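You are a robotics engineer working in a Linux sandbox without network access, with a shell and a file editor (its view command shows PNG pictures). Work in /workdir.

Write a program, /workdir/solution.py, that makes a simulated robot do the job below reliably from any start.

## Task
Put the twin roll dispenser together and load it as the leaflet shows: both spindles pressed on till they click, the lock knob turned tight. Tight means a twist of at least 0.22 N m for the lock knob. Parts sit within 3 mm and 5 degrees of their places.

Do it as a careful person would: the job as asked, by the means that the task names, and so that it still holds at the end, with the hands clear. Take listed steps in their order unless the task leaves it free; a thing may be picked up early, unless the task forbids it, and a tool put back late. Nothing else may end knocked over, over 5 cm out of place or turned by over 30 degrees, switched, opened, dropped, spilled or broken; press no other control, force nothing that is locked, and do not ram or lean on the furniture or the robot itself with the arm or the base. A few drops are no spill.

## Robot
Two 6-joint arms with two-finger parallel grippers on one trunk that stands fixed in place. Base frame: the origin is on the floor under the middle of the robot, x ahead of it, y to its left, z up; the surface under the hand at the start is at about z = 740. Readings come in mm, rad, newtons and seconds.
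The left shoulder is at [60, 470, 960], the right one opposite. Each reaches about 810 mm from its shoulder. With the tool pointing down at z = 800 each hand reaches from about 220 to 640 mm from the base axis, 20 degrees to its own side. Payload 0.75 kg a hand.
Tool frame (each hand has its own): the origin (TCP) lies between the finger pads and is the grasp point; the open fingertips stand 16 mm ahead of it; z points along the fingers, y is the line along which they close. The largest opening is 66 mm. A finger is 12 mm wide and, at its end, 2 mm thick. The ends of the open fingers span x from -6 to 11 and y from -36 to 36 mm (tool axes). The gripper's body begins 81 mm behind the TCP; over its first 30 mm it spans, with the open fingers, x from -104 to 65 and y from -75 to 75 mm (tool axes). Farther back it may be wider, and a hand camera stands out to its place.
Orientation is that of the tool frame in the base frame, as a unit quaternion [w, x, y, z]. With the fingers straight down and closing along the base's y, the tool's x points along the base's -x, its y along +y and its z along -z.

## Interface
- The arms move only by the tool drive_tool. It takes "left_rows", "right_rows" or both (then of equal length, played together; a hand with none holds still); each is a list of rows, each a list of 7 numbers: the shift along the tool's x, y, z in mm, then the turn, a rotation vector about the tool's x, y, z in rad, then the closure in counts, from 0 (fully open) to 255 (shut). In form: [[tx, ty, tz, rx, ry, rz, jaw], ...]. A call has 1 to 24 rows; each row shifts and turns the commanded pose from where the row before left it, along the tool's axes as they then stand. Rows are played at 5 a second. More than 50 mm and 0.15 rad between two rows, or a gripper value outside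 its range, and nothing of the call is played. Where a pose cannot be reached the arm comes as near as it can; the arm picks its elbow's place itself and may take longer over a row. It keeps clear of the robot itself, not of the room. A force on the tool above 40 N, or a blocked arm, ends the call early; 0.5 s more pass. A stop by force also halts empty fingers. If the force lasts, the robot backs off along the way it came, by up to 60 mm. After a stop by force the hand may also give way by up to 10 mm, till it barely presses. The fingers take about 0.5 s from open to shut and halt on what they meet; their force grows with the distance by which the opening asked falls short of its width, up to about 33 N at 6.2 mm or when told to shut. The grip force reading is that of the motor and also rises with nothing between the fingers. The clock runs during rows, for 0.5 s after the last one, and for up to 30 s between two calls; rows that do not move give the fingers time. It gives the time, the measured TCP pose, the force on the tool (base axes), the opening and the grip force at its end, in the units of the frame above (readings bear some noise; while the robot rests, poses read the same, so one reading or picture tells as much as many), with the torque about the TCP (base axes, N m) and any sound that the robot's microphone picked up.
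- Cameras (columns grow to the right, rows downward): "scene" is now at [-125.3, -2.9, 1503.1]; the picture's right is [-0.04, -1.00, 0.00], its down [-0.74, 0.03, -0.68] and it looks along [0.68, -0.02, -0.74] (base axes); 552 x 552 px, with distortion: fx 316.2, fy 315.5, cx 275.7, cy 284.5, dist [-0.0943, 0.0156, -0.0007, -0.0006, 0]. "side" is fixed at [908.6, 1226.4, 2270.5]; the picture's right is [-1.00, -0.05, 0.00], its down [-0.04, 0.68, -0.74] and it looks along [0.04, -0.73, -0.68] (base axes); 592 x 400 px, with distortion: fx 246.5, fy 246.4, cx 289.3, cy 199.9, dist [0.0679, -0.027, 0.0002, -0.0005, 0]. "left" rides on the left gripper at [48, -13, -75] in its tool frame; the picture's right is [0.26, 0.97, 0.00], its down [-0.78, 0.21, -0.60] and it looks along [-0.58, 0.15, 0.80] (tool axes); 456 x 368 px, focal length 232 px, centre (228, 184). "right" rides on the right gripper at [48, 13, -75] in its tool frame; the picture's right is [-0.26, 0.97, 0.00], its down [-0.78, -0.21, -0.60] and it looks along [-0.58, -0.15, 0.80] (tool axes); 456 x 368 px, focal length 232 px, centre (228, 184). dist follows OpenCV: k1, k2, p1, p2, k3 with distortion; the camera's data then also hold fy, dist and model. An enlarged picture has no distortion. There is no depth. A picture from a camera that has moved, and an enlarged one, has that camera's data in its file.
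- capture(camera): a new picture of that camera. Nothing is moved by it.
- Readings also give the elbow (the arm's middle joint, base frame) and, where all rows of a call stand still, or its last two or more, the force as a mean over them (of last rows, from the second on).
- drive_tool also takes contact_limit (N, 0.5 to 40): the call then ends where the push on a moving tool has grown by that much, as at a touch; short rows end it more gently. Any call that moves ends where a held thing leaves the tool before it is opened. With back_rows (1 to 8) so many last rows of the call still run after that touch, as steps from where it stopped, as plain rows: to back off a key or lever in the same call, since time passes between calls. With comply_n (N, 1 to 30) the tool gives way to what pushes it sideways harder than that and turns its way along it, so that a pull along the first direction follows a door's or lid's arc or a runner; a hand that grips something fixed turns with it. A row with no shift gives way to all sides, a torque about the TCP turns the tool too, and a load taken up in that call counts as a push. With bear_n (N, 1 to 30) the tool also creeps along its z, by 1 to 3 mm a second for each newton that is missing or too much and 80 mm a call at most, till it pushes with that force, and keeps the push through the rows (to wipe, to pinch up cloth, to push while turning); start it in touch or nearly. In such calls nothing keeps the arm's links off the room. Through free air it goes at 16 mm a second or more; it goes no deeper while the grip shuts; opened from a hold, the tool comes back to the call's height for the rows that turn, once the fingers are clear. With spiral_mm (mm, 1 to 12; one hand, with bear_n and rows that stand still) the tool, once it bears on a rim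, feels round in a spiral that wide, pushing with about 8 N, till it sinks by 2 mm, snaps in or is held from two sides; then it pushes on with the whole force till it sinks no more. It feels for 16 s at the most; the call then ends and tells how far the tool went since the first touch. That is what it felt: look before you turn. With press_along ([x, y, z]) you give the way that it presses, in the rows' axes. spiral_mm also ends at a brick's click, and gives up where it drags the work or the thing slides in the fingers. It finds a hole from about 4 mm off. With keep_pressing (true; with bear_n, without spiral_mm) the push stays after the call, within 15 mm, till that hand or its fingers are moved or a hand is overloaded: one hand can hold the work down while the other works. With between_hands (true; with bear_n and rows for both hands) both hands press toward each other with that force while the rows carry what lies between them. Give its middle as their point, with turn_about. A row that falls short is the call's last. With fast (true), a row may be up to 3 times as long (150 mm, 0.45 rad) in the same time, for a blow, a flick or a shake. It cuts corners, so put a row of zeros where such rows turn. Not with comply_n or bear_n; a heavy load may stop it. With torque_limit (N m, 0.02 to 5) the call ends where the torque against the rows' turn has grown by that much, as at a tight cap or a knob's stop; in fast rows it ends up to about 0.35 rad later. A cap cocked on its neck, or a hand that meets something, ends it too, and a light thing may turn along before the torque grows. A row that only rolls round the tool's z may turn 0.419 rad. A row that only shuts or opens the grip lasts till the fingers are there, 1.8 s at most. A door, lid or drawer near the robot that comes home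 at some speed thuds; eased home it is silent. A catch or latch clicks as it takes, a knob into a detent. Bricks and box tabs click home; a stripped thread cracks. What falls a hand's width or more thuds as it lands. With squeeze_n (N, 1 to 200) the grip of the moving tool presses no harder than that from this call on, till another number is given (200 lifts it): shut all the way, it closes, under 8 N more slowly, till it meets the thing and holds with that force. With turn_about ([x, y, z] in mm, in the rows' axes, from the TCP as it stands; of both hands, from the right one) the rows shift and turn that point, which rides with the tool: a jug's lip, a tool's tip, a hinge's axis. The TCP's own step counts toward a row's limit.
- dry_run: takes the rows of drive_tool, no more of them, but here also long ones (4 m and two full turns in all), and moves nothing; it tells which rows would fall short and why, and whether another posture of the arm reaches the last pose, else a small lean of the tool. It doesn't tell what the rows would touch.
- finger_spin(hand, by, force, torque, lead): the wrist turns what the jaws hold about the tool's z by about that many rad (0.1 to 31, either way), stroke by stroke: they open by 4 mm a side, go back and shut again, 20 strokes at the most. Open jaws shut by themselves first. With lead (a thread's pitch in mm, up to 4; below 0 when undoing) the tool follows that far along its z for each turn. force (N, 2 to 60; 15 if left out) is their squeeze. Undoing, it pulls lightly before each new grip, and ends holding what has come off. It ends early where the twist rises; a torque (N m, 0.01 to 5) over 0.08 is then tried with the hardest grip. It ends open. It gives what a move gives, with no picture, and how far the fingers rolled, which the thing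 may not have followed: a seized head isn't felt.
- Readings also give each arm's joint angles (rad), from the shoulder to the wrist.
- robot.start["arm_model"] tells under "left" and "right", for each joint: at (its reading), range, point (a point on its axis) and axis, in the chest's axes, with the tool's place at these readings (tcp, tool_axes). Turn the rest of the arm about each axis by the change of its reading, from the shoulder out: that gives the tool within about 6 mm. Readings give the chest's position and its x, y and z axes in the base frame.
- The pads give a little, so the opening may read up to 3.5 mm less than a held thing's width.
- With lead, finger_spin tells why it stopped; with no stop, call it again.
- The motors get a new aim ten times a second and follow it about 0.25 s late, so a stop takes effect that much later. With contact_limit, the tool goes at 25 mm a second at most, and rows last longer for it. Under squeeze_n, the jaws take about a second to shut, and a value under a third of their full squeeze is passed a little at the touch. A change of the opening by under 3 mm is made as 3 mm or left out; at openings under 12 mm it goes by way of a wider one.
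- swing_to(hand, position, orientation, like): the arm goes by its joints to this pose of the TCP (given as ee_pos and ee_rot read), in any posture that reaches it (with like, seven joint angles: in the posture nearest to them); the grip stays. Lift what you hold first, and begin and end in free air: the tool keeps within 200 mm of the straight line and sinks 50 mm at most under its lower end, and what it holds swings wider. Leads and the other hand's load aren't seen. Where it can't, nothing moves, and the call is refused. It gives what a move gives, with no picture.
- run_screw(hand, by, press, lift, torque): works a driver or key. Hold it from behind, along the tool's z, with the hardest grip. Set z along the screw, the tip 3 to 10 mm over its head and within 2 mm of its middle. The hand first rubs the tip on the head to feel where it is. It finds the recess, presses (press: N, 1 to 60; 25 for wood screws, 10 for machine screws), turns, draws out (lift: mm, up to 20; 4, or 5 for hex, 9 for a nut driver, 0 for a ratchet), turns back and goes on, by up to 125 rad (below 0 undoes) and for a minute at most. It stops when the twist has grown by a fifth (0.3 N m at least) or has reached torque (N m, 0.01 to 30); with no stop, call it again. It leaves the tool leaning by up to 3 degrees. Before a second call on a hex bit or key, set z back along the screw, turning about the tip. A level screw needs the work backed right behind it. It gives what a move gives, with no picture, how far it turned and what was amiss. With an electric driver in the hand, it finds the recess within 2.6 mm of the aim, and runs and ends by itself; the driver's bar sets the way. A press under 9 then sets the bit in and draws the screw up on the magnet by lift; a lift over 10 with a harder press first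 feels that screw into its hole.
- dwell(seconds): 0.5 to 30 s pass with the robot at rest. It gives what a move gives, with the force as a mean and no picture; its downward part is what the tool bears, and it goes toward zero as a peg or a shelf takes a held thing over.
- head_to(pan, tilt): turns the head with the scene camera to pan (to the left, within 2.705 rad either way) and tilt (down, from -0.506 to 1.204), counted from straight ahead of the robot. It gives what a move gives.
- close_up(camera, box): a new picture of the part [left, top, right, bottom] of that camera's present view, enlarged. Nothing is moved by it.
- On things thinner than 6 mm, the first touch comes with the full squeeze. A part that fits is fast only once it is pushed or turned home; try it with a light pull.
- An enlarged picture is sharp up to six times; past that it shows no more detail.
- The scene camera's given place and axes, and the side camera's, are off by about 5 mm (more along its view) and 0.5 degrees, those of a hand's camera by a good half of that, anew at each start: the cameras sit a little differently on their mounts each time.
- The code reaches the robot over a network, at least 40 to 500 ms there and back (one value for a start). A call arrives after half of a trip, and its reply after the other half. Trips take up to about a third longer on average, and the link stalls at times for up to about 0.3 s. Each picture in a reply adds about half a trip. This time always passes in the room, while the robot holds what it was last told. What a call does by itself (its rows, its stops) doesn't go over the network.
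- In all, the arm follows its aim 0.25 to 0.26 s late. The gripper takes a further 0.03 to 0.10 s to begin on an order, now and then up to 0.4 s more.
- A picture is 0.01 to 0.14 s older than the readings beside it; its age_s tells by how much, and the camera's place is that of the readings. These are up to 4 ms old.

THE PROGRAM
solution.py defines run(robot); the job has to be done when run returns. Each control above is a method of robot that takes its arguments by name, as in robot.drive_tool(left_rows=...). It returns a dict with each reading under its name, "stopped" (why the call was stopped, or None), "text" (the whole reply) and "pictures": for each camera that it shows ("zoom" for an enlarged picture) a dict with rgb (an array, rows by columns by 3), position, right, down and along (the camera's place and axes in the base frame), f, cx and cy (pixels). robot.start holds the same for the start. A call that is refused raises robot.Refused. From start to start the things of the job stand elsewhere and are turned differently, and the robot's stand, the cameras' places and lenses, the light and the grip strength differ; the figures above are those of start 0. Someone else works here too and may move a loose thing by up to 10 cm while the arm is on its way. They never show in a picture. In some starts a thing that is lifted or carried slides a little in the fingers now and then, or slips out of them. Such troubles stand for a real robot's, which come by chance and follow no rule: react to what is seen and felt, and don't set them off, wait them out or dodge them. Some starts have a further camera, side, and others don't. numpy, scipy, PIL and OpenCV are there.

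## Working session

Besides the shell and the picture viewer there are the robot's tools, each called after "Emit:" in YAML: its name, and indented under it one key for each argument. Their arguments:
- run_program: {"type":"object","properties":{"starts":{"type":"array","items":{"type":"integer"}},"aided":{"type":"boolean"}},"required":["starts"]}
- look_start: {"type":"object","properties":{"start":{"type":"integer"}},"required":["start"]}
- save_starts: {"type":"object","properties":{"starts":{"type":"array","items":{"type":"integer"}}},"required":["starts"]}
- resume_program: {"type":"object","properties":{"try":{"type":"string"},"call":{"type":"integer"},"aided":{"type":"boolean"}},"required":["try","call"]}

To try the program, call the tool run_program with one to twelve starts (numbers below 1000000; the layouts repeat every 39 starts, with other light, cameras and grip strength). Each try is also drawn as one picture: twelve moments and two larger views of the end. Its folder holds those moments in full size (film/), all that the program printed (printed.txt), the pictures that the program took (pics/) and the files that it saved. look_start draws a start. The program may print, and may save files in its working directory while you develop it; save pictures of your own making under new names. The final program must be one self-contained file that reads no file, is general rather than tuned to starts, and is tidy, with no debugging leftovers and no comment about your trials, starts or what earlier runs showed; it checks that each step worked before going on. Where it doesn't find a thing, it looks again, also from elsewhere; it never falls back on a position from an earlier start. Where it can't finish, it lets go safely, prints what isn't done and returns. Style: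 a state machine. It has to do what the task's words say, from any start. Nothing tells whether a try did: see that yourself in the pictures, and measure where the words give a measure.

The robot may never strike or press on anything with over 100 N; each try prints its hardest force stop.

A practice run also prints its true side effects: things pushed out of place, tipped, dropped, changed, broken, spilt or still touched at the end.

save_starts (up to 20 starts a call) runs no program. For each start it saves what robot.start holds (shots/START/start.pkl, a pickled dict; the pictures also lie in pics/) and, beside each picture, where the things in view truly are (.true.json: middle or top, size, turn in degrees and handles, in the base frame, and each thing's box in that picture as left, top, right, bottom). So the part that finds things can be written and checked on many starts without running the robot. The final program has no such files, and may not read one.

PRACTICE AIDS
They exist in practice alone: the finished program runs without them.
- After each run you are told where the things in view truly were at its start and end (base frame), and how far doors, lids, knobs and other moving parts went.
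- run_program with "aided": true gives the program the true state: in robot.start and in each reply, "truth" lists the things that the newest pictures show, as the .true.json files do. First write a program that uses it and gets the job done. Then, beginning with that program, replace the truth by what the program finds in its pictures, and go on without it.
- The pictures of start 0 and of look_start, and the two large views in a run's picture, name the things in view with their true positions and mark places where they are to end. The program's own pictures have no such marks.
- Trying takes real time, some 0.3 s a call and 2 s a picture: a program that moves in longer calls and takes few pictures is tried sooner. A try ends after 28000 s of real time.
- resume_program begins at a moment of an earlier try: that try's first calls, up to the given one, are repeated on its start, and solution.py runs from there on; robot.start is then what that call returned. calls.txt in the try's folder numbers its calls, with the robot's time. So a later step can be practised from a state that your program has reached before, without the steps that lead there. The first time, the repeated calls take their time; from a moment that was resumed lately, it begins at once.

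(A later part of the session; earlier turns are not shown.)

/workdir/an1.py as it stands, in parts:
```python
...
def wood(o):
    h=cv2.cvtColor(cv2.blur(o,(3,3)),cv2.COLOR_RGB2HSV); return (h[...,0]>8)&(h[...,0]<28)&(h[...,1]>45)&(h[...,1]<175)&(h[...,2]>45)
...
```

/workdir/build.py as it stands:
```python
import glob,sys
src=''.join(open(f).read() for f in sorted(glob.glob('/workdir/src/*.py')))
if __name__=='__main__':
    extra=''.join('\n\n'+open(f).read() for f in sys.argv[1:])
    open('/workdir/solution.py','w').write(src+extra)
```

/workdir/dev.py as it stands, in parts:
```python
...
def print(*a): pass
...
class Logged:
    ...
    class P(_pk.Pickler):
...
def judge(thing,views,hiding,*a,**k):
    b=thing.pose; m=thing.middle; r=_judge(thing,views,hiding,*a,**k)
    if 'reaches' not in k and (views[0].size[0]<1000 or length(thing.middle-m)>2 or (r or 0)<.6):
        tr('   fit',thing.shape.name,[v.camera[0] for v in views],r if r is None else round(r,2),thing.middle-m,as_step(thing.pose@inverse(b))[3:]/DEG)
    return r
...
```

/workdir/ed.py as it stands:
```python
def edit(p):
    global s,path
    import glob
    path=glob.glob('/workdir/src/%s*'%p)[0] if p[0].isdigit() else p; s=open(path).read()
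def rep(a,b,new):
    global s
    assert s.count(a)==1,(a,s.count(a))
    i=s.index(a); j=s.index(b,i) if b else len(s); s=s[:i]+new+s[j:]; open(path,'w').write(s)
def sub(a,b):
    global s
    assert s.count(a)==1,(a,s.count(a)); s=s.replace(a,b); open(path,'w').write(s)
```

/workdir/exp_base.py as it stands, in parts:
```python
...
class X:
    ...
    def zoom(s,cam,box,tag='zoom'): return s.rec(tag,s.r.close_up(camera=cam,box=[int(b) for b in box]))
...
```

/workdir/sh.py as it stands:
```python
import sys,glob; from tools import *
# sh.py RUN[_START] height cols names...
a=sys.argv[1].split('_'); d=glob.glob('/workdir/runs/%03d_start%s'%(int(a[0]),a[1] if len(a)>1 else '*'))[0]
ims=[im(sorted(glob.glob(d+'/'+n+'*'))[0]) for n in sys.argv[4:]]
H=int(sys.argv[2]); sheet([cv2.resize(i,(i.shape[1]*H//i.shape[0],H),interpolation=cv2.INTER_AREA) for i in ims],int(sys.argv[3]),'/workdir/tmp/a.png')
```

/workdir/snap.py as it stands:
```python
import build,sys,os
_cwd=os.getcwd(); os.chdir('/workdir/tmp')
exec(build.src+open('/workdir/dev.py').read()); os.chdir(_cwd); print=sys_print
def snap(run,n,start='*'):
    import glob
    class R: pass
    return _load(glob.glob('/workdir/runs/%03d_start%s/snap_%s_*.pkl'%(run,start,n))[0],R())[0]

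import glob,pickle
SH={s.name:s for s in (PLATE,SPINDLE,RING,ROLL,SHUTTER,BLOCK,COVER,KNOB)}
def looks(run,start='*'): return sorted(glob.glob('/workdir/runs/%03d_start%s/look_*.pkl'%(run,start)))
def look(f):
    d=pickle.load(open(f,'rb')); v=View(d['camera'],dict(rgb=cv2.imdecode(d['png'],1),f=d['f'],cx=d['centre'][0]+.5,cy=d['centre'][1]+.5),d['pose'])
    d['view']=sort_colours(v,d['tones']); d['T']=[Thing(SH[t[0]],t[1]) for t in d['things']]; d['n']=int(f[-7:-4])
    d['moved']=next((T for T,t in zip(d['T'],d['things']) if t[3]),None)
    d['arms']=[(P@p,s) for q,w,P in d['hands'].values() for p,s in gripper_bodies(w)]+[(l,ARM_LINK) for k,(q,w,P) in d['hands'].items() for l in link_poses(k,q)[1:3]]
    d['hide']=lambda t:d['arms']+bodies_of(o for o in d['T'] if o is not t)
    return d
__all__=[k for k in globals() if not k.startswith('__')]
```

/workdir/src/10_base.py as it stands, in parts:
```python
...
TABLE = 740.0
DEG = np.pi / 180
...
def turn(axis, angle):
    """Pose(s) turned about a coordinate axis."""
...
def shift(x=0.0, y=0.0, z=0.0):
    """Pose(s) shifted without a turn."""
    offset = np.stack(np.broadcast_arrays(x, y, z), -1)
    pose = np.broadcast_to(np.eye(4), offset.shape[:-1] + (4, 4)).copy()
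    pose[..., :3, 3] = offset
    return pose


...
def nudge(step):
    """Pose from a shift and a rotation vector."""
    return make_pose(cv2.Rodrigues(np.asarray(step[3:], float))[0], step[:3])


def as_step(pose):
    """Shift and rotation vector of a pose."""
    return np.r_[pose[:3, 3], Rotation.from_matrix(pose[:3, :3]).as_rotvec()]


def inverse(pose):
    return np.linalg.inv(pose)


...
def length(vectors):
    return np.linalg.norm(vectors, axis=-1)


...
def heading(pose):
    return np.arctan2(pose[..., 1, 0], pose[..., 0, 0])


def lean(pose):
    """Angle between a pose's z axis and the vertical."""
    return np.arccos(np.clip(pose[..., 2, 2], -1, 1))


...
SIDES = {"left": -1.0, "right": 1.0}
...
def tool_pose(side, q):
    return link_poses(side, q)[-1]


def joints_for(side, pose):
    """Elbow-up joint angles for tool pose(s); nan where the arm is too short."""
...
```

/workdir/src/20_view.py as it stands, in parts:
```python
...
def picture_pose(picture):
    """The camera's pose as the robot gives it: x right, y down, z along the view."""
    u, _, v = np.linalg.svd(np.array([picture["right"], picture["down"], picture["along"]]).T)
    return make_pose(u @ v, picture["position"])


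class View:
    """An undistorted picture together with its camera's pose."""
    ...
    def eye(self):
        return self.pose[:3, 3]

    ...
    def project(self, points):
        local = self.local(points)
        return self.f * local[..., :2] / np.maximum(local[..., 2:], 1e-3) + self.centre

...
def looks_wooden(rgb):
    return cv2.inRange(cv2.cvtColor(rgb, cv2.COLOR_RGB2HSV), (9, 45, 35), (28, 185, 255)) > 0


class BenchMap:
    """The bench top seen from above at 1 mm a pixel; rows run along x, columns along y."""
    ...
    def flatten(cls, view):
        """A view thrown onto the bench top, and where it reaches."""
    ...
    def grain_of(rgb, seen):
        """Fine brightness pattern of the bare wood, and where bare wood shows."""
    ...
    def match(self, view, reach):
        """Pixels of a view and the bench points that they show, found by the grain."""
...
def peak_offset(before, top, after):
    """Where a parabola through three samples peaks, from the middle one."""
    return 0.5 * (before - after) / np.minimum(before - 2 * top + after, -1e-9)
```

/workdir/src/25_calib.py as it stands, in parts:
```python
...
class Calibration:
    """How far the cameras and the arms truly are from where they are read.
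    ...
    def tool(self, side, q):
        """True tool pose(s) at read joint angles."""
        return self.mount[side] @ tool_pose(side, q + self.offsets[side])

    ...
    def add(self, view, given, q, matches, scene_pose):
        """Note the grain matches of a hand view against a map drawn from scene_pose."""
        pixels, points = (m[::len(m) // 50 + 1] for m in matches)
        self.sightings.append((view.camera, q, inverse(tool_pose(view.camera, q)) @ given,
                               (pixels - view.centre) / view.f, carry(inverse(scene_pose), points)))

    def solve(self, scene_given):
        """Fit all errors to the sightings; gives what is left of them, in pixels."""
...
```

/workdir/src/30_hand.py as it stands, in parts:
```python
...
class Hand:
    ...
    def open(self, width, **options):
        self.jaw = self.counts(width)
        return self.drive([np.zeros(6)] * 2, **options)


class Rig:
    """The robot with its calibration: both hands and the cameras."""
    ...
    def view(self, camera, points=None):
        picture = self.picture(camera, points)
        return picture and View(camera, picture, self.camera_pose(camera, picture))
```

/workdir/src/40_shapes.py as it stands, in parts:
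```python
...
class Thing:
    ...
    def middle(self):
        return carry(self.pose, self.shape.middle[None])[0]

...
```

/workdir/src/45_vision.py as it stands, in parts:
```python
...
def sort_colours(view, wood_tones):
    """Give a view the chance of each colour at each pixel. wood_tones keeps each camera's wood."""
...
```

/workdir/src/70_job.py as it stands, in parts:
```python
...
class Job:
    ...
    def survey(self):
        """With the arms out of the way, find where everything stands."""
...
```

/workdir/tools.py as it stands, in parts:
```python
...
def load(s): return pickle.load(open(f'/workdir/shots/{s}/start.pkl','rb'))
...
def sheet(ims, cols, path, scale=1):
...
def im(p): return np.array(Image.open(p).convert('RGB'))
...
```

```bash
cd /workdir && grep -A3 "^110 " runs/054_start3/trace.txt | cut -c1-200; ls runs/054_start3 | grep "v_1[0-2]"; ls runs/054_start1 | grep "v_2[6-9]"; python3 sh.py 54_3 500 2 v_113 >/dev/null 2>&1; python3 - <<'E'
import pickle
s=pickle.load(open('/workdir/shots/0/start.pkl','rb'))
for j in s['arm_model']['right']['joints'] if 'joints' in s['arm_model']['right'] else s['arm_model']['right']: print(j if isinstance(j,str) else j['range'])
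E
python3 - <<'E'
import sys,glob; sys.path.insert(0,'/workdir')
from tools import *
fs=[sorted(glob.glob('/workdir/runs/054_start3/v_11*'))[-1]]+sorted(glob.glob('/workdir/runs/054_start1/v_2[78]*'))
print(fs)
ims=[im(f) for f in fs]
sheet([cv2.resize(i,(i.shape[1]*480//i.shape[0],480),interpolation=cv2.INTER_AREA) for i in ims],2,'/workdir/tmp/a.png')
E
```

```text
110 198s check
110 198s choose
110 198s approach back plate right spot [480. 105.] cost 15.9 pitch 45->45 rise 0
   fit back plate ['r'] 0.41 [ 2.59 10.75  0.  ] [ 0.    0.   -7.43]
TROUBLE the back plate is no longer where it was
113 212s recover
v_113_right.jpg
v_125_right.jpg
v_270_left.jpg
v_279_left.jpg
v_280_scene.jpg
at
range
point
axis
slides
tcp
tool_axes
['/workdir/runs/054_start3/v_113_right.jpg', '/workdir/runs/054_start1/v_270_left.jpg', '/workdir/runs/054_start1/v_279_left.jpg', '/workdir/runs/054_start1/v_280_scene.jpg']
```

View /workdir/tmp/a.png

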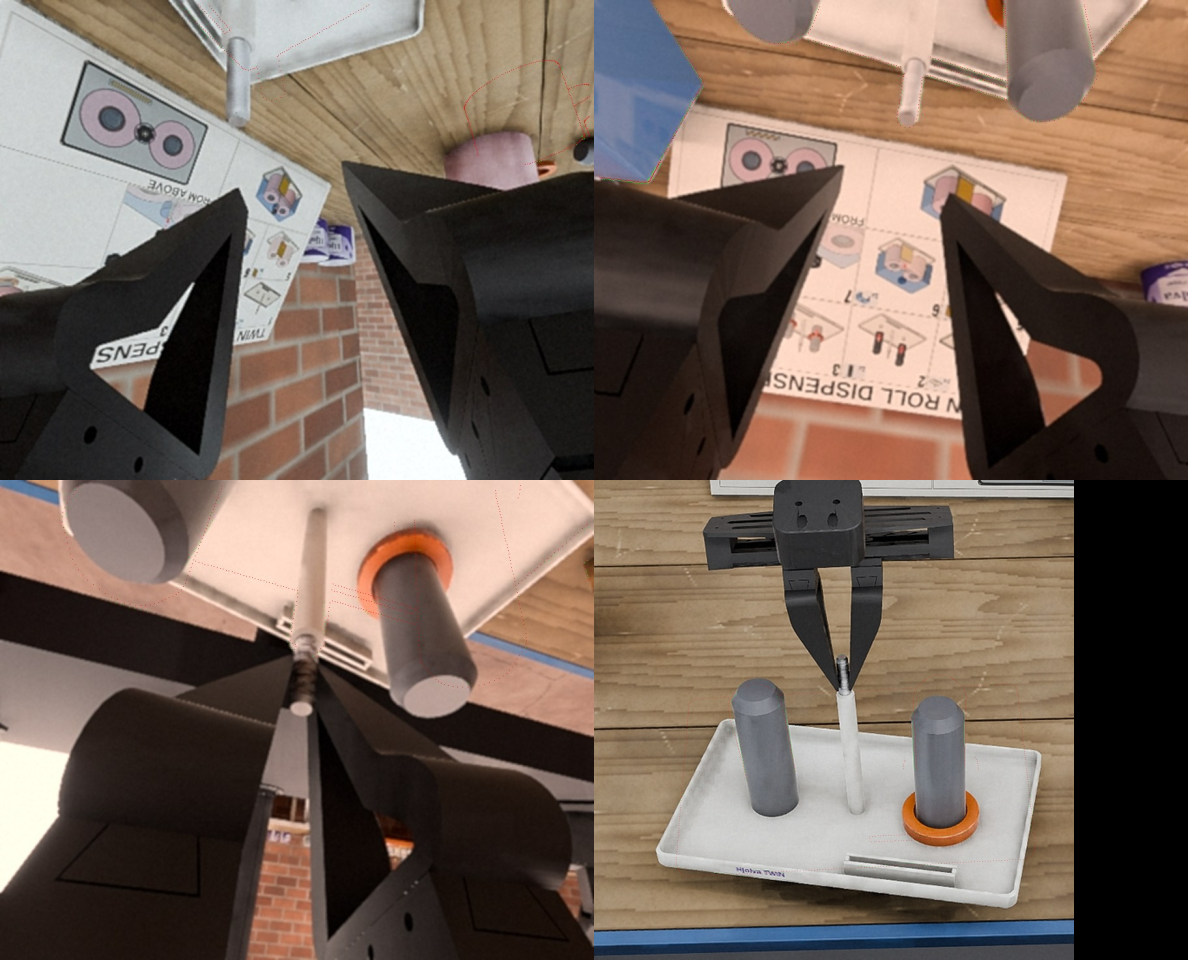

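```bash
cd /workdir && cat > an20.py <<'E'
from snap import *
d=look('/workdir/runs/054_start3/look_113.pkl')
print({k:(q.round(2),P[:3,3].round()) for k,(q,w,P) in d['hands'].items()})
for T in d['T']: print(T.shape.name,T.middle.round(),round(heading(T.pose)/DEG))
for t in d['truth']: print(t['name'],t['centre'],t.get('yaw'),t.get('tilt'))
print()
d=look('/workdir/runs/054_start1/look_280.pkl')
T=d['moved']; print(T.middle.round(),round(heading(T.pose)/DEG),lean(T.pose)/DEG,{k:(q.round(2),P[:3,3].round()) for k,(q,w,P) in d['hands'].items()})
for t in d['truth']: print(t['name'],t['centre'],t.get('yaw'),t.get('tilt'))
import pickle
s=pickle.load(open('/workdir/shots/0/start.pkl','rb')); print(s['arm_model']['right']['range'])
E
python3 an20.py; grep -E "^11[0-5] " runs/054_start3/calls.log | cut -c1-200; sed -n 112,116p runs/054_start3/calls.txt | cut -c1-300; ls runs/054_start3/pics | head -5
```

```text
{'left': (array([-0.78, -0.4 ,  1.9 , -0.  ,  1.63,  0.01]), array([ 226.,  641., 1083.])), 'right': (array([ 0.56,  0.7 ,  1.15,  0.54,  0.63, -0.77]), array([582., -71., 928.]))}
cover [ 607. -389.  806.] -132
roll [404. 628. 789.] 60
roll [537. 344. 789.] 0
slotted block [343. -99. 754.] 65
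shutter [342. -98. 793.] 64
back plate [583. -68. 812.] 72
spindle [324. 108. 758.] -126
spindle [389. 418. 758.] -30
brake ring [481. 468. 745.] 0
brake ring [325. 314. 745.] 0
lock knob [ 378. -313.  751.] 18
back plate [585.0, -69.0, 811.0] 72.0 0
dispenser cover [609.0, -390.0, 805.0] -132.0 0
shutter [343.0, -99.0, 793.0] -116.0 0
brake ring [483.0, 466.0, 745.0] -105.0 0
pink toilet roll [407.0, 626.0, 789.0] -53.0 0
brake ring [327.0, 312.0, 745.0] 115.0 0
pink toilet roll [539.0, 343.0, 789.0] -82.0 0
lock knob [381.0, -313.0, 751.0] -162.0 0
roll spindle [327.0, 106.0, 758.0] -127.0 90
roll spindle [392.0, 416.0, 758.0] -120.0 90
slotted block [343.0, -99.0, 754.0] -116.0 0
dispenser leaflet [854.0, 89.0, 873.0] -91.0 0

[346.  61. 847.] -88 0.5848122206100671 {'left': (array([ 0.81,  0.83,  0.85,  0.38,  1.84, -2.32]), array([344.,  61., 914.])), 'right': (array([-0.78, -0.4 ,  1.91, -0.  ,  1.63,  0.  ]), array([ 223., -644., 1080.]))}
back plate [331.0, 64.0, 848.0] -101.0 14
dispenser cover [597.0, -299.0, 805.0] -86.0 0
shutter [345.0, -176.0, 793.0] -96.0 0
brake ring [302.0, 332.0, 745.0] -131.0 0
pink toilet roll [626.0, 574.0, 789.0] -128.0 0
brake ring [304.0, 2.0, 791.0] -131.0 14
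pink toilet roll [508.0, 354.0, 789.0] -130.0 0
lock knob [476.0, 650.0, 751.0] -89.0 0
roll spindle [315.0, 2.0, 836.0] -103.0 14
roll spindle [339.0, 126.0, 830.0] -3.0 14
slotted block [345.0, -176.0, 754.0] -96.0 0
dispenser leaflet [784.0, -1.0, 873.0] -92.0 0
[[-3.05433, 3.05433], [-1.81514, 1.22173], [0.0, 0.0], [0.03491, 3.10669], [-3.05433, 3.05433], [-1.8326, 2.19911], [-3.05433, 3.05433]]
111 208.5 drive_tool right {} p[601.1, -273.4, 988.6] F[-7.1, -1.4, -0.3] w36.1 g0.0  
112 211.7 drive_tool right {} p[581.6, -70.6, 928.4] F[1.6, 0.6, 1.7] w36.1 g0.1  
114 214.1 drive_tool right {} p[581.4, -70.8, 927.8] F[1.2, 0.3, 2.0] w36.1 g0.1  
115 215.3 drive_tool right {} p[581.3, -70.8, 927.5] F[0.7, 0.7, 1.8] w36.1 g0.0  
112 211.7 s drive_tool
113 212.1 s close_up
114 214.1 s drive_tool
115 215.3 s drive_tool
116 221.1 s drive_tool
000_left.json
000_left.png
000_right.json
000_right.png
000_scene.json
```

```bash
cd /workdir && cat > an20.py <<'E'
from snap import *
j=snap(54,113,3); h=j.rig.hands['right']; C=j.rig.calibration
print('offsets',C.offsets['right'], C.camera['right'][:3,3])
d=look('/workdir/runs/054_start3/look_113.pkl'); v=d['view']
q=d['hands']['right'][0]
q2=q+[0,0,0,-np.pi,0,np.pi]; q2[4]*=-1
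print(abs(tool_pose('right',q)-tool_pose('right',q2)).max())
D=inverse(C.tool('right',q))@C.tool('right',q2); print(as_step(D))
pose=C.tool('right',q2)@inverse(C.tool('right',q))@v.pose
v2=View('right',dict(rgb=v.rgb,f=v.f,cx=v.centre[0]+.5,cy=v.centre[1]+.5),pose); sort_colours(v2,d['tones'])
print(judge(d['moved'],[v2],[]), d['moved'].middle)
j=snap(54,110,3); 
import glob
j=snap(54,'110',3)
E
python3 an20.py; ls runs/054_start3/snap_110*; cat runs/054_start3/pics/$(ls runs/054_start3/pics | grep json | tail -1) | head -c 600
```

```text
offsets [0. 0. 0. 0. 0. 0.] [0. 0. 0.]
1.1102230246251565e-16
[-0. -0.  0. -0.  0.  0.]
0.4023603636997414 [584.52 -58.58 811.5 ]
runs/054_start3/snap_110_approach.pkl
runs/054_start3/snap_110_check.pkl
runs/054_start3/snap_110_choose.pkl
{"position": [521.8, -135.4, 948.6], "right": [-0.72, 0.6698, 0.1817], "down": [0.2427, -0.0023, 0.9701], "along": [0.6502, 0.7425, -0.1609], "f": 232.5, "cx": 228.0, "cy": 184.0, "age_s": 0.037}
```

```bash
cd /workdir && cat > an20.py <<'E'
from snap import *
import glob,re
for s in (0,1,2,3,4,5,6,7,9,10,11,13):
    n=sorted(int(f.split('snap_')[1].split('_')[0]) for f in glob.glob('/workdir/runs/054_start%d/snap_*survey.pkl'%s))[0]
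    j=snap(54,n,s); C=j.rig.calibration
    print(s,n,[[len(x[3]) for x in C.sightings if x[0]==k] for k in SIDES], abs(C.values).max().round(1))
E
python3 an20.py; cat src/20_view.py; sed -n 1,60p runs/054_start3/calls.log | cut -c1-150 | sed -n 20,45p
```

```text
0 54 [[41, 42, 40, 41, 43, 47, 37, 43, 42, 48], [35, 38, 32, 39, 46, 42, 35, 45, 37, 37]] 1.4
1 54 [[49, 29, 30, 49, 38, 36, 49, 28], [49, 41, 40, 39, 48, 38, 44, 39, 28, 48]] 2.1
2 54 [[46, 50, 34, 41, 41, 48, 36, 40, 37, 42], [49, 37, 48, 39, 35, 33, 33, 41, 29, 42]] 1.9
3 54 [[41, 39, 46, 38, 46, 34, 34, 37, 34, 38], []] 1.3
4 54 [[39, 39, 49, 36, 40, 34, 36, 43, 41, 44], [44, 43, 29]] 2.9
5 54 [[45, 43, 36, 43, 37, 36, 38, 42, 45, 46], [36, 37, 41, 47, 40, 42, 36, 37, 40, 46]] 2.7
6 54 [[43, 41, 32, 44, 44, 37, 50, 40, 39, 42], [39, 34, 48, 38, 37, 38, 34, 34, 34]] 2.1
7 54 [[46, 39, 36, 46, 42, 38, 49, 44, 45, 38], [36, 37, 45, 49, 38, 41, 48, 35, 34, 41]] 1.7
9 54 [[43, 47, 30, 43, 44, 41, 35, 42, 46, 39], [37, 47, 46, 36, 41, 29, 30, 42]] 1.7
10 54 [[37, 40, 38, 43, 41, 44, 44, 35, 40, 36], [38, 47, 34, 34, 36, 45, 30, 40, 49, 44]] 1.3
11 54 [[35, 37, 40, 40, 39, 34, 42, 43, 46, 40], [35, 34, 35, 35, 34, 41, 39, 34, 43]] 1.6
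13 54 [[44, 41, 40, 42, 40, 50, 48, 44, 38, 39], [38, 35, 47, 44, 46, 45]] 2.8


# -------------------------------------------------------------------- views

def picture_pose(picture):
    """The camera's pose as the robot gives it: x right, y down, z along the view."""
    u, _, v = np.linalg.svd(np.array([picture["right"], picture["down"], picture["along"]]).T)
    return make_pose(u @ v, picture["position"])


class View:
    """An undistorted picture together with its camera's pose."""

    def __init__(self, camera, picture, pose):
        self.camera, self.pose = camera, pose
        self.rgb = np.ascontiguousarray(picture["rgb"][..., :3])
        self.f = picture["f"]
        self.centre = np.array([picture["cx"], picture["cy"]]) - 0.5
        self.size = np.array(self.rgb.shape[1::-1])
        self.colours = None

    @property
    def eye(self):
        return self.pose[:3, 3]

    def local(self, points):
        return (points - self.eye) @ self.pose[:3, :3]

    def project(self, points):
        local = self.local(points)
        return self.f * local[..., :2] / np.maximum(local[..., 2:], 1e-3) + self.centre

    def shows(self, pixels, border=0):
        return ((pixels >= border) & (pixels <= self.size - 1 - border)).all(-1)

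    def rays(self, pixels):
        flat = (pixels - self.centre) / self.f
        return np.concatenate([flat, np.ones_like(flat[..., :1])], -1) @ self.pose[:3, :3].T


def hit_level(eye, rays, height):
    return eye + rays * (height - eye[2]) / rays[..., 2:]


def looks_wooden(rgb):
    return cv2.inRange(cv2.cvtColor(rgb, cv2.COLOR_RGB2HSV), (9, 45, 35), (28, 185, 255)) > 0


class BenchMap:
    """The bench top seen from above at 1 mm a pixel; rows run along x, columns along y."""

    ORIGIN = np.array([150.0, -850.0])
    SHAPE = (800, 1700)
    PATCH = 18

    def __init__(self, views):
        self.rgb = np.zeros(self.SHAPE + (3,), np.uint8)
        self.seen = np.zeros(self.SHAPE, bool)
        grain, wood = np.zeros(self.SHAPE, np.float32), np.zeros(self.SHAPE, bool)
        for view in views:
            rgb, seen = self.flatten(view)
            new = seen & ~self.seen
            view_grain, view_wood = self.grain_of(rgb, seen)
            self.rgb[new], grain[new], wood[new] = rgb[new], view_grain[new], view_wood[new]
            self.seen |= seen
        self.grain, self.wood = grain, wood
        eye = views[0].eye
        cx, cy = (eye[:2] - self.ORIGIN)[::-1] + 0.5
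        self.view = View("scene", {"rgb": self.rgb, "f": eye[2] - TABLE, "cx": cx, "cy": cy},
                         make_pose([[0, 1, 0], [1, 0, 0], [0, 0, -1]], eye))

    @classmethod
    def flatten(cls, view):
        """A view thrown onto the bench top, and where it reaches."""
        lens = np.array([[view.f, 0, view.centre[0]], [0, view.f, view.centre[1]], [0, 0, 1]])
        corner = np.r_[cls.ORIGIN, TABLE] - view.eye
        warp = lens @ view.pose[:3, :3].T @ np.c_[[0, 1, 0], [1, 0, 0], corner]
        size, flags = cls.SHAPE[::-1], cv2.WARP_INVERSE_MAP
        rgb = cv2.warpPerspective(view.rgb, warp, size, flags=flags | cv2.INTER_LINEAR)
        inner = np.pad(np.ones(view.size[::-1] - 6, np.uint8), 3)
        seen = cv2.warpPerspective(inner, warp, size, flags=flags | cv2.INTER_NEAREST) > 0
        rows, columns = np.ogrid[:cls.SHAPE[0], :cls.SHAPE[1]]
        return rgb, seen & (warp[2, 0] * columns + warp[2, 1] * rows + warp[2, 2] > 0)

    @staticmethod
    def grain_of(rgb, seen):
        """Fine brightness pattern of the bare wood, and where bare wood shows."""
        wood = (looks_wooden(cv2.blur(rgb, (3, 3))) & seen).astype(np.uint8)
        square = np.ones((5, 5), np.uint8)
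        wood = cv2.erode(cv2.morphologyEx(wood, cv2.MORPH_CLOSE, square), square)
        weight = wood.astype(np.float32)
        level = np.log(rgb.sum(2, dtype=np.float32) + 10) * weight
        fine, coarse = (cv2.GaussianBlur(level, (0, 0), s) / (cv2.GaussianBlur(weight, (0, 0), s) + 1e-6)
                        for s in (1.0, 4.0))
        return (fine - coarse) * weight, wood > 0

    def match(self, view, reach):
        """Pixels of a view and the bench points that they show, found by the grain."""
        grain, wood = self.grain_of(*self.flatten(view))
        half, edge = self.PATCH, self.PATCH + reach
        whole = cv2.blur(wood.astype(np.float32), (2 * half + 1,) * 2) > 0.95
        spots = np.argwhere(whole[edge:-edge:12, edge:-edge:12]) * 12 + edge
        ground = np.c_[spots + self.ORIGIN, np.full(len(spots), TABLE)]
        spots = spots[length(ground - view.eye) < 2.0 * (view.eye[2] - TABLE)]
        shown, found = [], []
        for row, column in spots[::len(spots) // 160 + 1]:
            score = cv2.matchTemplate(
                self.grain[row - edge:row + edge + 1, column - edge:column + edge + 1],
                grain[row - half:row + half + 1, column - half:column + half + 1], cv2.TM_CCOEFF_NORMED)
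            i, j = np.unravel_index(score.argmax(), score.shape)
            if score[i, j] > 0.6 and 0 < min(i, j) and max(i, j) < 2 * reach:
                offset = [i + peak_offset(*score[i - 1:i + 2, j]), j + peak_offset(*score[i, j - 1:j + 2])]
                shown.append([row, column])
                found.append(np.add([row, column], offset) - reach)
        if len(shown) < 40:
            return None
        shown, found = np.array(shown, float), np.array(found)
        _, agree = cv2.findHomography(shown, found, cv2.RANSAC, 1.0 + reach / 20)
        if agree is None or agree.sum() < 40:
            return None
        shown, found = (np.c_[p + self.ORIGIN, np.full(len(p), TABLE)][agree.ravel() > 0]
                        for p in (shown, found))
        return view.project(shown), found

    def locate(self, view):
        """Correct a view's pose by the grain; gives the matches, or None."""
        matches = None
        for reach in (48, 6, 3):
            matches = self.match(view, reach)
            if matches is None:
                return None
            start = view.pose

            def misses(step):
                view.pose = start @ nudge(step)
                return (view.project(matches[1]) - matches[0]).ravel()

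            misses(least_squares(misses, np.zeros(6), loss="soft_l1", f_scale=0.3,
                                 x_scale=[1, 1, 1, 0.005, 0.005, 0.005]).x)
        return matches


def peak_offset(before, top, after):
    """Where a parabola through three samples peaks, from the middle one."""
    return 0.5 * (before - after) / np.minimum(before - 2 * top + after, -1e-9)
46 70.2 swing_to right {} p[451.0, -538.6, 999.8] F[6.1, -0.9, -0.9] w66.0 g0.0  
48 72.7 swing_to right {} p[400.5, -350.8, 949.5] F[6.9, 0.5, -0.9] w66.0 g0.0  
50 75.3 swing_to right {} p[418.9, -218.1, 950.5] F[-4.9, -5.2, -1.6] w66.0 g0.1  
52 77.7 swing_to right {} p[470.2, -30.5, 961.4] F[-5.9, -5.0, -0.2] w66.0 g0.0  
54 81.2 swing_to right {} p[232.2, -640.4, 1078.6] F[3.5, -2.3, 1.6] w66.0 g0.0  
59 95.2 drive_tool left {} p[555.2, 330.4, 944.8] F[-9.0, 1.9, -0.9] w46.0 g0.0  
60 98.0 drive_tool left {} p[546.5, 207.4, 886.6] F[2.8, -1.7, 2.2] w46.0 g0.0  
62 100.4 drive_tool left {} p[546.3, 208.2, 877.5] F[0.1, 0.4, 2.4] w46.0 g0.0  
63 102.0 drive_tool left {} p[546.7, 208.2, 875.7] F[-10.4, 5.2, -0.8] w46.0 g0.0  
64 104.1 drive_tool left {} p[547.9, 208.7, 856.4] F[1.2, -1.4, 2.4] w46.0 g0.3  
65 106.2 drive_tool left {} p[547.9, 208.8, 840.6] F[1.5, -0.6, 1.6] w46.0 g0.1  
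66 107.8 drive_tool left {} p[547.1, 209.4, 836.4] F[1.7, -1.1, 2.7] w46.0 g0.0  
67 110.6 drive_tool left {'squeeze_n': 8} p[545.8, 209.6, 832.2] F[4.0, -2.1, 3.0] w29.7 g6.6  
68 116.3 drive_tool left {} p[504.5, 547.0, 888.0] F[2.0, 1.1, 0.7] w29.5 g5.8  
69 119.0 drive_tool left {} p[391.8, 663.1, 861.9] F[5.6, 4.4, -3.1] w29.3 g5.5  
72 122.4 drive_tool left {} p[390.4, 662.1, 860.6] F[-4.5, -2.3, 0.6] w29.3 g5.0  
73 124.1 drive_tool left {} p[391.8, 662.2, 845.3] F[1.1, 1.0, 1.8] w29.3 g5.5  
74 126.2 drive_tool left {} p[392.0, 662.1, 837.1] F[1.5, 0.9, 1.1] w29.3 g4.8  
75 128.0 drive_tool left {} p[391.5, 661.6, 832.0] F[-1.6, -1.1, 3.0] w29.3 g5.1  
76 129.7 drive_tool left {} p[391.6, 661.3, 831.6] F[-1.9, -0.1, 4.4] w29.3 g5.6  
77 131.2 drive_tool left {} p[391.9, 660.5, 831.4] F[-0.3, -0.4, 2.4] w46.2 g0.0  
78 136.9 drive_tool left {} p[231.4, 640.5, 1079.8] F[0.9, -0.1, -2.9] w46.2 g0.0  
79 137.9 swing_to left {} p[231.6, 639.8, 1079.2] F[3.5, 3.1, 3.2] w46.2 g0.0  
84 149.7 drive_tool left {} p[518.4, 334.3, 947.7] F[-7.2, 1.3, -1.5] w62.3 g0.0  
85 153.8 drive_tool left {} p[433.5, 50.6, 816.0] F[1.1, -0.6, 1.5] w62.3 g0.0  
87 156.1 drive_tool left {} p[435.2, 53.1, 800.9] F[-2.1, 2.2, 1.4] w62.3 g0.0  
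```

```bash
cd /workdir && cat > an21.py <<'E'
from snap import *
import glob,json,sys
from PIL import Image
def pic(f):
    d=json.load(open(f[:-4]+'.json')); d['rgb']=np.array(Image.open(f))[...,:3]; return d
def tour(run,s):
    fs=sorted(glob.glob('/workdir/runs/%03d_start%d/pics/*.png'%(run,s)))
    z=[f for f in fs if 'zoom' in f][:10]
    tiles=[pic(f) for f in z]; given=picture_pose(tiles[0])
    H={k:[pic(f) for f in fs if f.endswith(k+'.png') and not f.split('/')[-1].startswith('000')][:10] for k in SIDES}
    return BenchMap([View('scene',t,given) for t in tiles]),H
if __name__=='__main__':
    from tools import sheet
    ims=[]
    for s in (3,4,13):
        G,H=tour(54,s)
        print(s,len(H['right']),G.wood.mean())
        for i,p in enumerate(H['right']):
            v=View('right',p,picture_pose(p)); g,w=G.grain_of(*G.flatten(v))
            print('  ',i,w.sum(),looks_wooden(v.rgb).mean().round(2),G.match(v,48) is not None)
            if i in (1,7): ims+=[v.rgb,np.dstack([np.uint8(looks_wooden(cv2.blur(v.rgb,(3,3))))*255]*3)]
    sheet([cv2.resize(i,None,fx=.6,fy=.6) for i in ims],4,'/workdir/tmp/a.png')
E
ls runs/054_start3/pics | sed -n 1,40p | tr '\n' ' '; python3 an21.py
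```

```text
000_left.json 000_left.png 000_right.json 000_right.png 000_scene.json 000_scene.png 000_side.json 000_side.png 004_zoom.json 004_zoom.png 005_zoom.json 005_zoom.png 006_zoom.json 006_zoom.png 007_zoom.json 007_zoom.png 008_zoom.json 008_zoom.png 009_zoom.json 009_zoom.png 010_zoom.json 010_zoom.png 011_zoom.json 011_zoom.png 012_zoom.json 012_zoom.png 013_zoom.json 013_zoom.png 016_left.json 016_left.png 018_left.json 018_left.png 021_left.json 021_left.png 023_left.json 023_left.png 026_left.json 026_left.png 029_left.json 029_left.png 3 10 0.5032654411764705
   0 162591 0.54 False
   1 219563 0.48 False
   2 186816 0.34 False
   3 187825 0.51 False
   4 156797 0.46 False
   5 133010 0.29 False
   6 99817 0.49 False
   7 155704 0.56 False
   8 162068 0.44 False
   9 212576 0.42 False
4 10 0.4932227941176471
   0 163504 0.44 False
   1 194765 0.39 False
   2 314617 0.47 True
   3 172719 0.45 False
   4 156536 0.53 False
   5 174910 0.37 True
   6 140033 0.61 True
   7 153319 0.38 False
   8 225198 0.53 False
   9 194631 0.46 False
13 10 0.46464485294117647
   0 179696 0.58 True
   1 198844 0.46 True
   2 272933 0.38 True
   3 99400 0.32 False
   4 171603 0.43 False
   5 172156 0.29 True
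   6 140453 0.63 True
   7 128792 0.48 True
   8 156575 0.42 False
   9 238592 0.38 False
```

View /workdir/tmp/a.png

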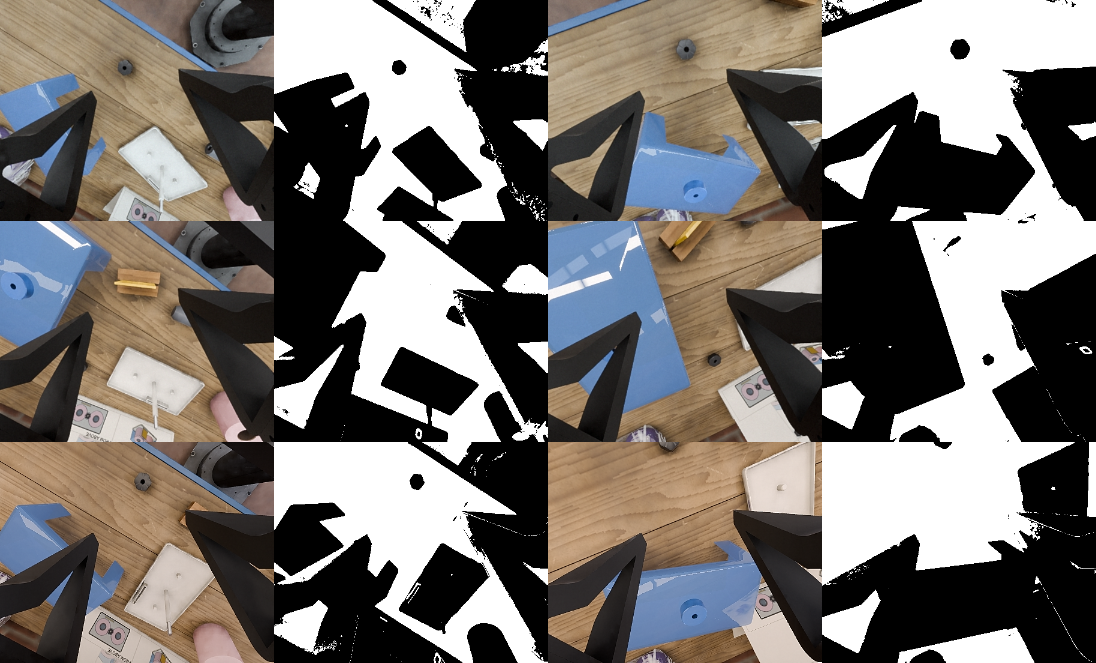

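```bash
cd /workdir && cat > an22.py <<'E'
from an21 import *
import time
def sift_locate(G,view,ref):
    g,w=G.grain_of(*G.flatten(view))
    xy=np.moveaxis(np.indices(G.SHAPE),0,-1)+G.ORIGIN
    w&=length(xy-view.eye[:2])<1.75*(view.eye[2]-TABLE)
    kp,de=S.detectAndCompute(np.uint8(np.clip(128+g*1500,0,255)),np.uint8(w))
    a=np.array([k.pt for k in kp]); b=np.array([k.pt for k in ref[0]])
    near=np.uint8(length(a[:,None]-b[None])<100)
    m=cv2.BFMatcher().match(de,ref[1],near)
    A=a[[x.queryIdx for x in m]]; B=b[[x.trainIdx for x in m]]
    Hm,ok=cv2.findHomography(A,B,cv2.RANSAC,2.5,maxIters=20000,confidence=.999)
    ok=ok.ravel()>0
    d=(B-A)[ok]; M=cv2.estimateAffinePartial2D(A[ok],B[ok],ransacReprojThreshold=20)[0]
    return len(kp),ok.sum(),d.mean(0).round(),abs(d).max(0).round(),round(np.degrees(np.arctan2(M[1,0],M[0,0])),1),np.hypot(M[1,0],M[0,0]).round(3)
S=cv2.SIFT_create(contrastThreshold=.03,edgeThreshold=20)
for s in (3,4,13):
    G,H=tour(54,s); t=time.time()
    ref=S.detectAndCompute(np.uint8(np.clip(128+G.grain*1500,0,255)),np.uint8(G.wood)); print(s,len(ref[0]),time.time()-t)
    for p in H['right']:
        v=View('right',p,picture_pose(p)); t=time.time(); print('  ',*sift_locate(G,v,ref),round(time.time()-t,1))
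E
python3 an22.py
```

```text
bash:  7952 Killed                     python3 an22.py
```

```bash
cd /workdir && cat > an22.py <<'E'
from an21 import *
import time
def probe(G,view,reach=90,half=18):
    grain,wood=G.grain_of(*G.flatten(view)); edge=half+reach
    ref=np.pad(G.grain,reach)
    whole=cv2.blur(wood.astype(np.float32),(2*half+1,)*2)>0.95
    spots=np.argwhere(whole[half:-half:12,half:-half:12])*12+half
    ground=np.c_[spots+G.ORIGIN,np.full(len(spots),TABLE)]
    spots=spots[length(ground-view.eye)<2*(view.eye[2]-TABLE)]
    A=[];B=[];Sc=[]
    for r,c in spots[::len(spots)//160+1]:
        s=cv2.matchTemplate(ref[r-half:r+half+2*reach+1,c-half:c+half+2*reach+1],grain[r-half:r+half+1,c-half:c+half+1],cv2.TM_CCOEFF_NORMED)
        i,j=np.unravel_index(s.argmax(),s.shape); A.append([r,c]);B.append([r+i-reach,c+j-reach]);Sc.append(s[i,j])
    A,B,Sc=np.array(A,float),np.array(B,float),np.array(Sc)
    _,ok=cv2.findHomography(A,B,cv2.RANSAC,4,maxIters=5000); ok=ok.ravel()>0
    d=(B-A)[ok]; M=cv2.estimateAffinePartial2D(A[ok],B[ok],ransacReprojThreshold=20)[0]
    return len(A),(Sc>.6).sum(),ok.sum(),np.median(Sc[ok]).round(2),d.mean(0).round(),abs(d).max(0).round(),round(np.degrees(np.arctan2(M[1,0],M[0,0])),1),np.hypot(M[1,0],M[0,0]).round(3)
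for s in (3,4,13):
    G,H=tour(54,s); print(s)
    for p in H['right']:
        v=View('right',p,picture_pose(p)); t=time.time(); print('  ',*probe(G,v),round(time.time()-t,1))
E
python3 an22.py
```

```text
3
   146 46 15 0.65 [-12. -27.] [34. 48.] 8.9 0.846 0.3
   147 71 29 0.7 [ 23. -36.] [47. 60.] 6.8 1.042 0.3
   129 92 48 0.73 [  7. -39.] [27. 89.] 6.2 0.895 0.2
   131 28 20 0.63 [ 29. -30.] [74. 41.] 6.2 1.106 0.2
   147 119 82 0.8 [  6. -50.] [28. 90.] 4.8 1.028 0.2
   130 113 96 0.84 [ -8. -64.] [17. 90.] 2.2 0.953 0.2
   131 90 55 0.8 [ -9. -48.] [15. 65.] 5.6 1.044 0.2
   151 69 51 0.65 [-11. -43.] [61. 68.] 7.9 0.955 0.2
   146 42 29 0.59 [  5. -28.] [47. 38.] 6.5 0.956 0.3
   126 49 11 0.62 [-11. -16.] [29. 76.] 4.7 1.057 0.2
4
   131 38 34 0.57 [22.  5.] [43. 54.] 8.6 1.024 0.2
   140 78 43 0.63 [-8. 24.] [54. 64.] 7.8 1.009 0.2
   148 81 47 0.67 [-18.  -8.] [48. 39.] 8.1 0.968 0.2
   134 38 16 0.64 [29. -7.] [66. 22.] 7.1 1.083 0.3
   134 89 55 0.68 [ 14. -29.] [54. 75.] 7.5 1.071 0.2
   110 67 39 0.68 [-19. -27.] [36. 64.] 7.4 0.982 0.1
   137 73 31 0.68 [ 12. -22.] [25. 39.] 7.3 1.019 0.2
   135 52 33 0.61 [ 5. 15.] [63. 44.] 9.7 1.048 0.2
   137 50 33 0.56 [ 7. 13.] [66. 37.] 8.6 1.018 0.2
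   119 49 12 0.6 [-1. 14.] [18. 51.] 6.8 0.993 0.3
13
   139 72 56 0.69 [  2. -29.] [31. 43.] 6.5 0.998 0.2
   140 98 69 0.74 [ 20. -31.] [52. 45.] 5.4 0.973 0.2
   131 108 73 0.78 [ 14. -39.] [23. 82.] 4.9 0.91 0.2
   109 59 40 0.64 [ 17. -27.] [34. 37.] 6.2 0.971 0.1
   147 103 70 0.86 [ 12. -53.] [34. 90.] 3.0 1.073 0.2
   124 97 82 0.89 [ -3. -42.] [11. 57.] 1.6 0.976 0.2
   159 112 74 0.84 [ -6. -30.] [14. 44.] 4.6 1.032 0.2
   121 87 64 0.71 [  2. -26.] [19. 37.] 6.0 0.97 0.1
   136 79 48 0.71 [  9. -31.] [30. 75.] 5.4 0.932 0.2
   118 77 30 0.63 [ -3. -51.] [23. 90.] 10.4 0.864 0.2
```

```bash
cd /workdir && cat > e.py <<'E'
from ed import *
edit('20')
rep('    def match(self, view, reach):','def peak_offset','''    def match(self, view, reach, least):
        """Pixels of a view and the bench points that they show, found by the grain; None if too few agree."""
        grain, wood = self.grain_of(*self.flatten(view))
        half, edge = self.PATCH, self.PATCH + reach
        whole = cv2.blur(wood.astype(np.float32), (2 * half + 1,) * 2) > 0.95
        spots = np.argwhere(whole[edge:-edge:12, edge:-edge:12]) * 12 + edge
        ground = np.c_[spots + self.ORIGIN, np.full(len(spots), TABLE)]
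        spots = spots[length(ground - view.eye) < 2.0 * (view.eye[2] - TABLE)]
        shown, found = [], []
        for row, column in spots[::len(spots) // 160 + 1]:
            score = cv2.matchTemplate(
                self.grain[row - edge:row + edge + 1, column - edge:column + edge + 1],
                grain[row - half:row + half + 1, column - half:column + half + 1], cv2.TM_CCOEFF_NORMED)
            i, j = np.unravel_index(score.argmax(), score.shape)
            if score[i, j] > 0.55 and 0 < min(i, j) and max(i, j) < 2 * reach:
                offset = [i + peak_offset(*score[i - 1:i + 2, j]), j + peak_offset(*score[i, j - 1:j + 2])]
                shown.append([row, column])
                found.append(np.add([row, column], offset) - reach)
        if len(shown) < least:
            return None
        shown, found = np.array(shown, float), np.array(found)
        _, agree = cv2.findHomography(shown, found, cv2.RANSAC, 1.0 + reach / 30)
        if agree is None or agree.sum() < least:
            return None
        shown, found = (np.c_[p + self.ORIGIN, np.full(len(p), TABLE)][agree.ravel() > 0]
                        for p in (shown, found))
        return view.project(shown), found

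    def locate(self, view):
        """Correct a view's pose by the grain, from coarse to fine; gives the matches, or None."""
        given, pivot = view.pose, shift(*view.eye)
        for yaw in (0, 7, -7, 14, -14):
            view.pose = pivot @ turn(Z, yaw * DEG) @ inverse(pivot) @ given
            for reach, least in ((90, 20), (20, 35), (5, 40), (3, 40)):
                matches = self.match(view, reach, least)
                if matches is None:
                    break
                view.adjust(*matches)
            else:
                return matches
        return None


''')
sub('''        return np.concatenate([flat, np.ones_like(flat[..., :1])], -1) @ self.pose[:3, :3].T
''','''        return np.concatenate([flat, np.ones_like(flat[..., :1])], -1) @ self.pose[:3, :3].T

    def adjust(self, pixels, points):
        """Move the camera until some points show at some pixels."""
        start = self.pose

        def misses(step):
            self.pose = start @ nudge(step)
            return (self.project(points) - pixels).ravel()

        misses(least_squares(misses, np.zeros(6), loss="soft_l1", f_scale=0.3,
                             x_scale=[1, 1, 1, 0.005, 0.005, 0.005]).x)
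''')
E
cat ed.py; python3 e.py; cat > an22.py <<'E'
from an21 import *
import time,pickle
for s in [int(a) for a in sys.argv[1:]]:
    G,H=tour(54,s); t=time.time(); C=Calibration(); 
    z=sorted(glob.glob('/workdir/runs/054_start%d/pics/*zoom.png'%s))[0]; given=picture_pose(pic(z))
    S=pickle.load(open('/workdir/shots/%d/start.pkl'%s,'rb'))
    class R: start=S
    rig=Rig(R); out=[]
    for k in SIDES:
        o=[]
        for p in H[k]:
            v=View(k,p,picture_pose(p)); m=G.locate(v); o.append(len(m[0]) if m else 0)
            q=joints_for(k,picture_pose(p)@inverse(rig.mounts[k]))
            if m: C.add(v,picture_pose(p),q,m,given)
        out.append(o)
    print(s,out,round(time.time()-t),C.solve(given).round(2),abs(C.values).max().round(1),(C.offsets['right']/DEG).round(1),(C.offsets['left']/DEG).round(1),flush=True)
E
python3 an22.py 3 4 13 1 9 0 & python3 an22.py 2 5 6 7 10 11; wait
```

```text
def edit(p):
    global s,path
    import glob
    path=glob.glob('/workdir/src/%s*'%p)[0] if p[0].isdigit() else p; s=open(path).read()
def rep(a,b,new):
    global s
    assert s.count(a)==1,(a,s.count(a))
    i=s.index(a); j=s.index(b,i) if b else len(s); s=s[:i]+new+s[j:]; open(path,'w').write(s)
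def sub(a,b):
    global s
    assert s.count(a)==1,(a,s.count(a)); s=s.replace(a,b); open(path,'w').write(s)
2 [[87, 100, 68, 125, 89, 92, 71, 119, 111, 127], [100, 79, 94, 67, 98, 62, 71, 87, 47, 87]] 11 0.12 1.8 [ 0.1 -0.1 -0.1  0.  -1.8 -3.3] [-1.1 -0.1 -0.5  3.1  1.1  1.8]
3 [[89, 115, 45, 115, 96, 63, 66, 108, 99, 115], [126, 123, 86, 105, 141, 113, 142, 121, 111, 116]] 12 0.12 3.1 [ 2.2  0.5  0.  -7.2  0.5 -2.3] [ 1.1  0.4 -0.4 -2.9  1.7 -1.6]
5 [[135, 124, 109, 121, 110, 112, 113, 126, 129, 137], [108, 114, 131, 141, 121, 90, 103, 111, 119, 91]] 11 0.09 2.7 [ 0.  -0.  -0.1  0.8 -0.7 -4.2] [-0.2  0.3 -0.2 -0.4  0.9  3.5]
4 [[114, 112, 98, 107, 122, 101, 107, 131, 120, 136], [94, 98, 86, 113, 115, 87, 55, 119, 113, 103]] 12 0.1 2.9 [ 1.  -0.1  0.3 -2.5 -0.4 -6.6] [-0.4  0.   0.   1.1  2.   2. ]
6 [[126, 124, 64, 125, 126, 103, 99, 122, 115, 123], [77, 97, 99, 70, 105, 117, 109, 98, 99, 99]] 10 0.12 2.1 [ 1.6 -0.2 -0.3 -4.9 -0.6  2.3] [-0.5 -0.1  0.2  1.3  1.3 -1.8]
13 [[134, 125, 77, 125, 120, 99, 96, 134, 117, 115], [118, 103, 94, 87, 106, 86, 97, 135, 85, 89]] 9 0.18 2.8 [ 1.2  0.1 -0.1 -4.4  1.6 -2.9] [ 0.4 -0.1  0.1 -0.9  1.8 -0.4]
7 [[138, 117, 97, 137, 125, 113, 147, 130, 138, 108], [106, 108, 92, 100, 107, 79, 93, 78, 95, 83]] 11 0.11 1.7 [-0.1  0.3  0.2 -0.4  2.6  0.5] [ 1.3 -0.5 -0.4 -3.3 -0.1 -2.5]
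1 [[102, 60, 0, 64, 92, 78, 76, 89, 52, 0], [97, 121, 74, 117, 96, 70, 82, 112, 59, 97]] 14 0.11 2.0 [ 0.9  0.1 -0.1 -3.7  0.2  2.5] [ 0.   0.1  0.3  0.7 -2.1  3.1]
10 [[110, 122, 72, 122, 119, 97, 94, 101, 121, 107], [114, 140, 100, 93, 106, 86, 60, 117, 99, 131]] 11 0.11 1.3 [ 0.2  0.1 -0.5 -1.9  1.9  2.9] [ 0.3 -0.3 -0.6  0.2 -1.1  2. ]
9 [[131, 141, 64, 126, 129, 124, 103, 121, 144, 77], [111, 90, 98, 77, 77, 58, 63, 87, 54, 68]] 11 0.12 1.8 [-0.5  0.  -0.1  3.4 -3.2 -0.7] [ 0.7 -0.6 -0.4 -3.7  0.1 -0.2]
11 [[100, 110, 120, 120, 118, 120, 127, 128, 138, 122], [104, 104, 99, 108, 70, 78, 0, 119, 110, 85]] 12 0.11 1.6 [-0.4 -0.2  0.  -0.7  1.9 -2.7] [ 0.5  0.  -0.6 -0.1 -0.8 -0.2]
0 [[122, 122, 82, 122, 128, 95, 111, 128, 122, 143], [104, 112, 65, 117, 97, 85, 72, 130, 110, 113]] 11 0.09 1.4 [-1.1 -0.  -0.3  2.5  2.7 -2.1] [ 1.2 -0.1  0.3 -2.7 -0.5  0.5]
```

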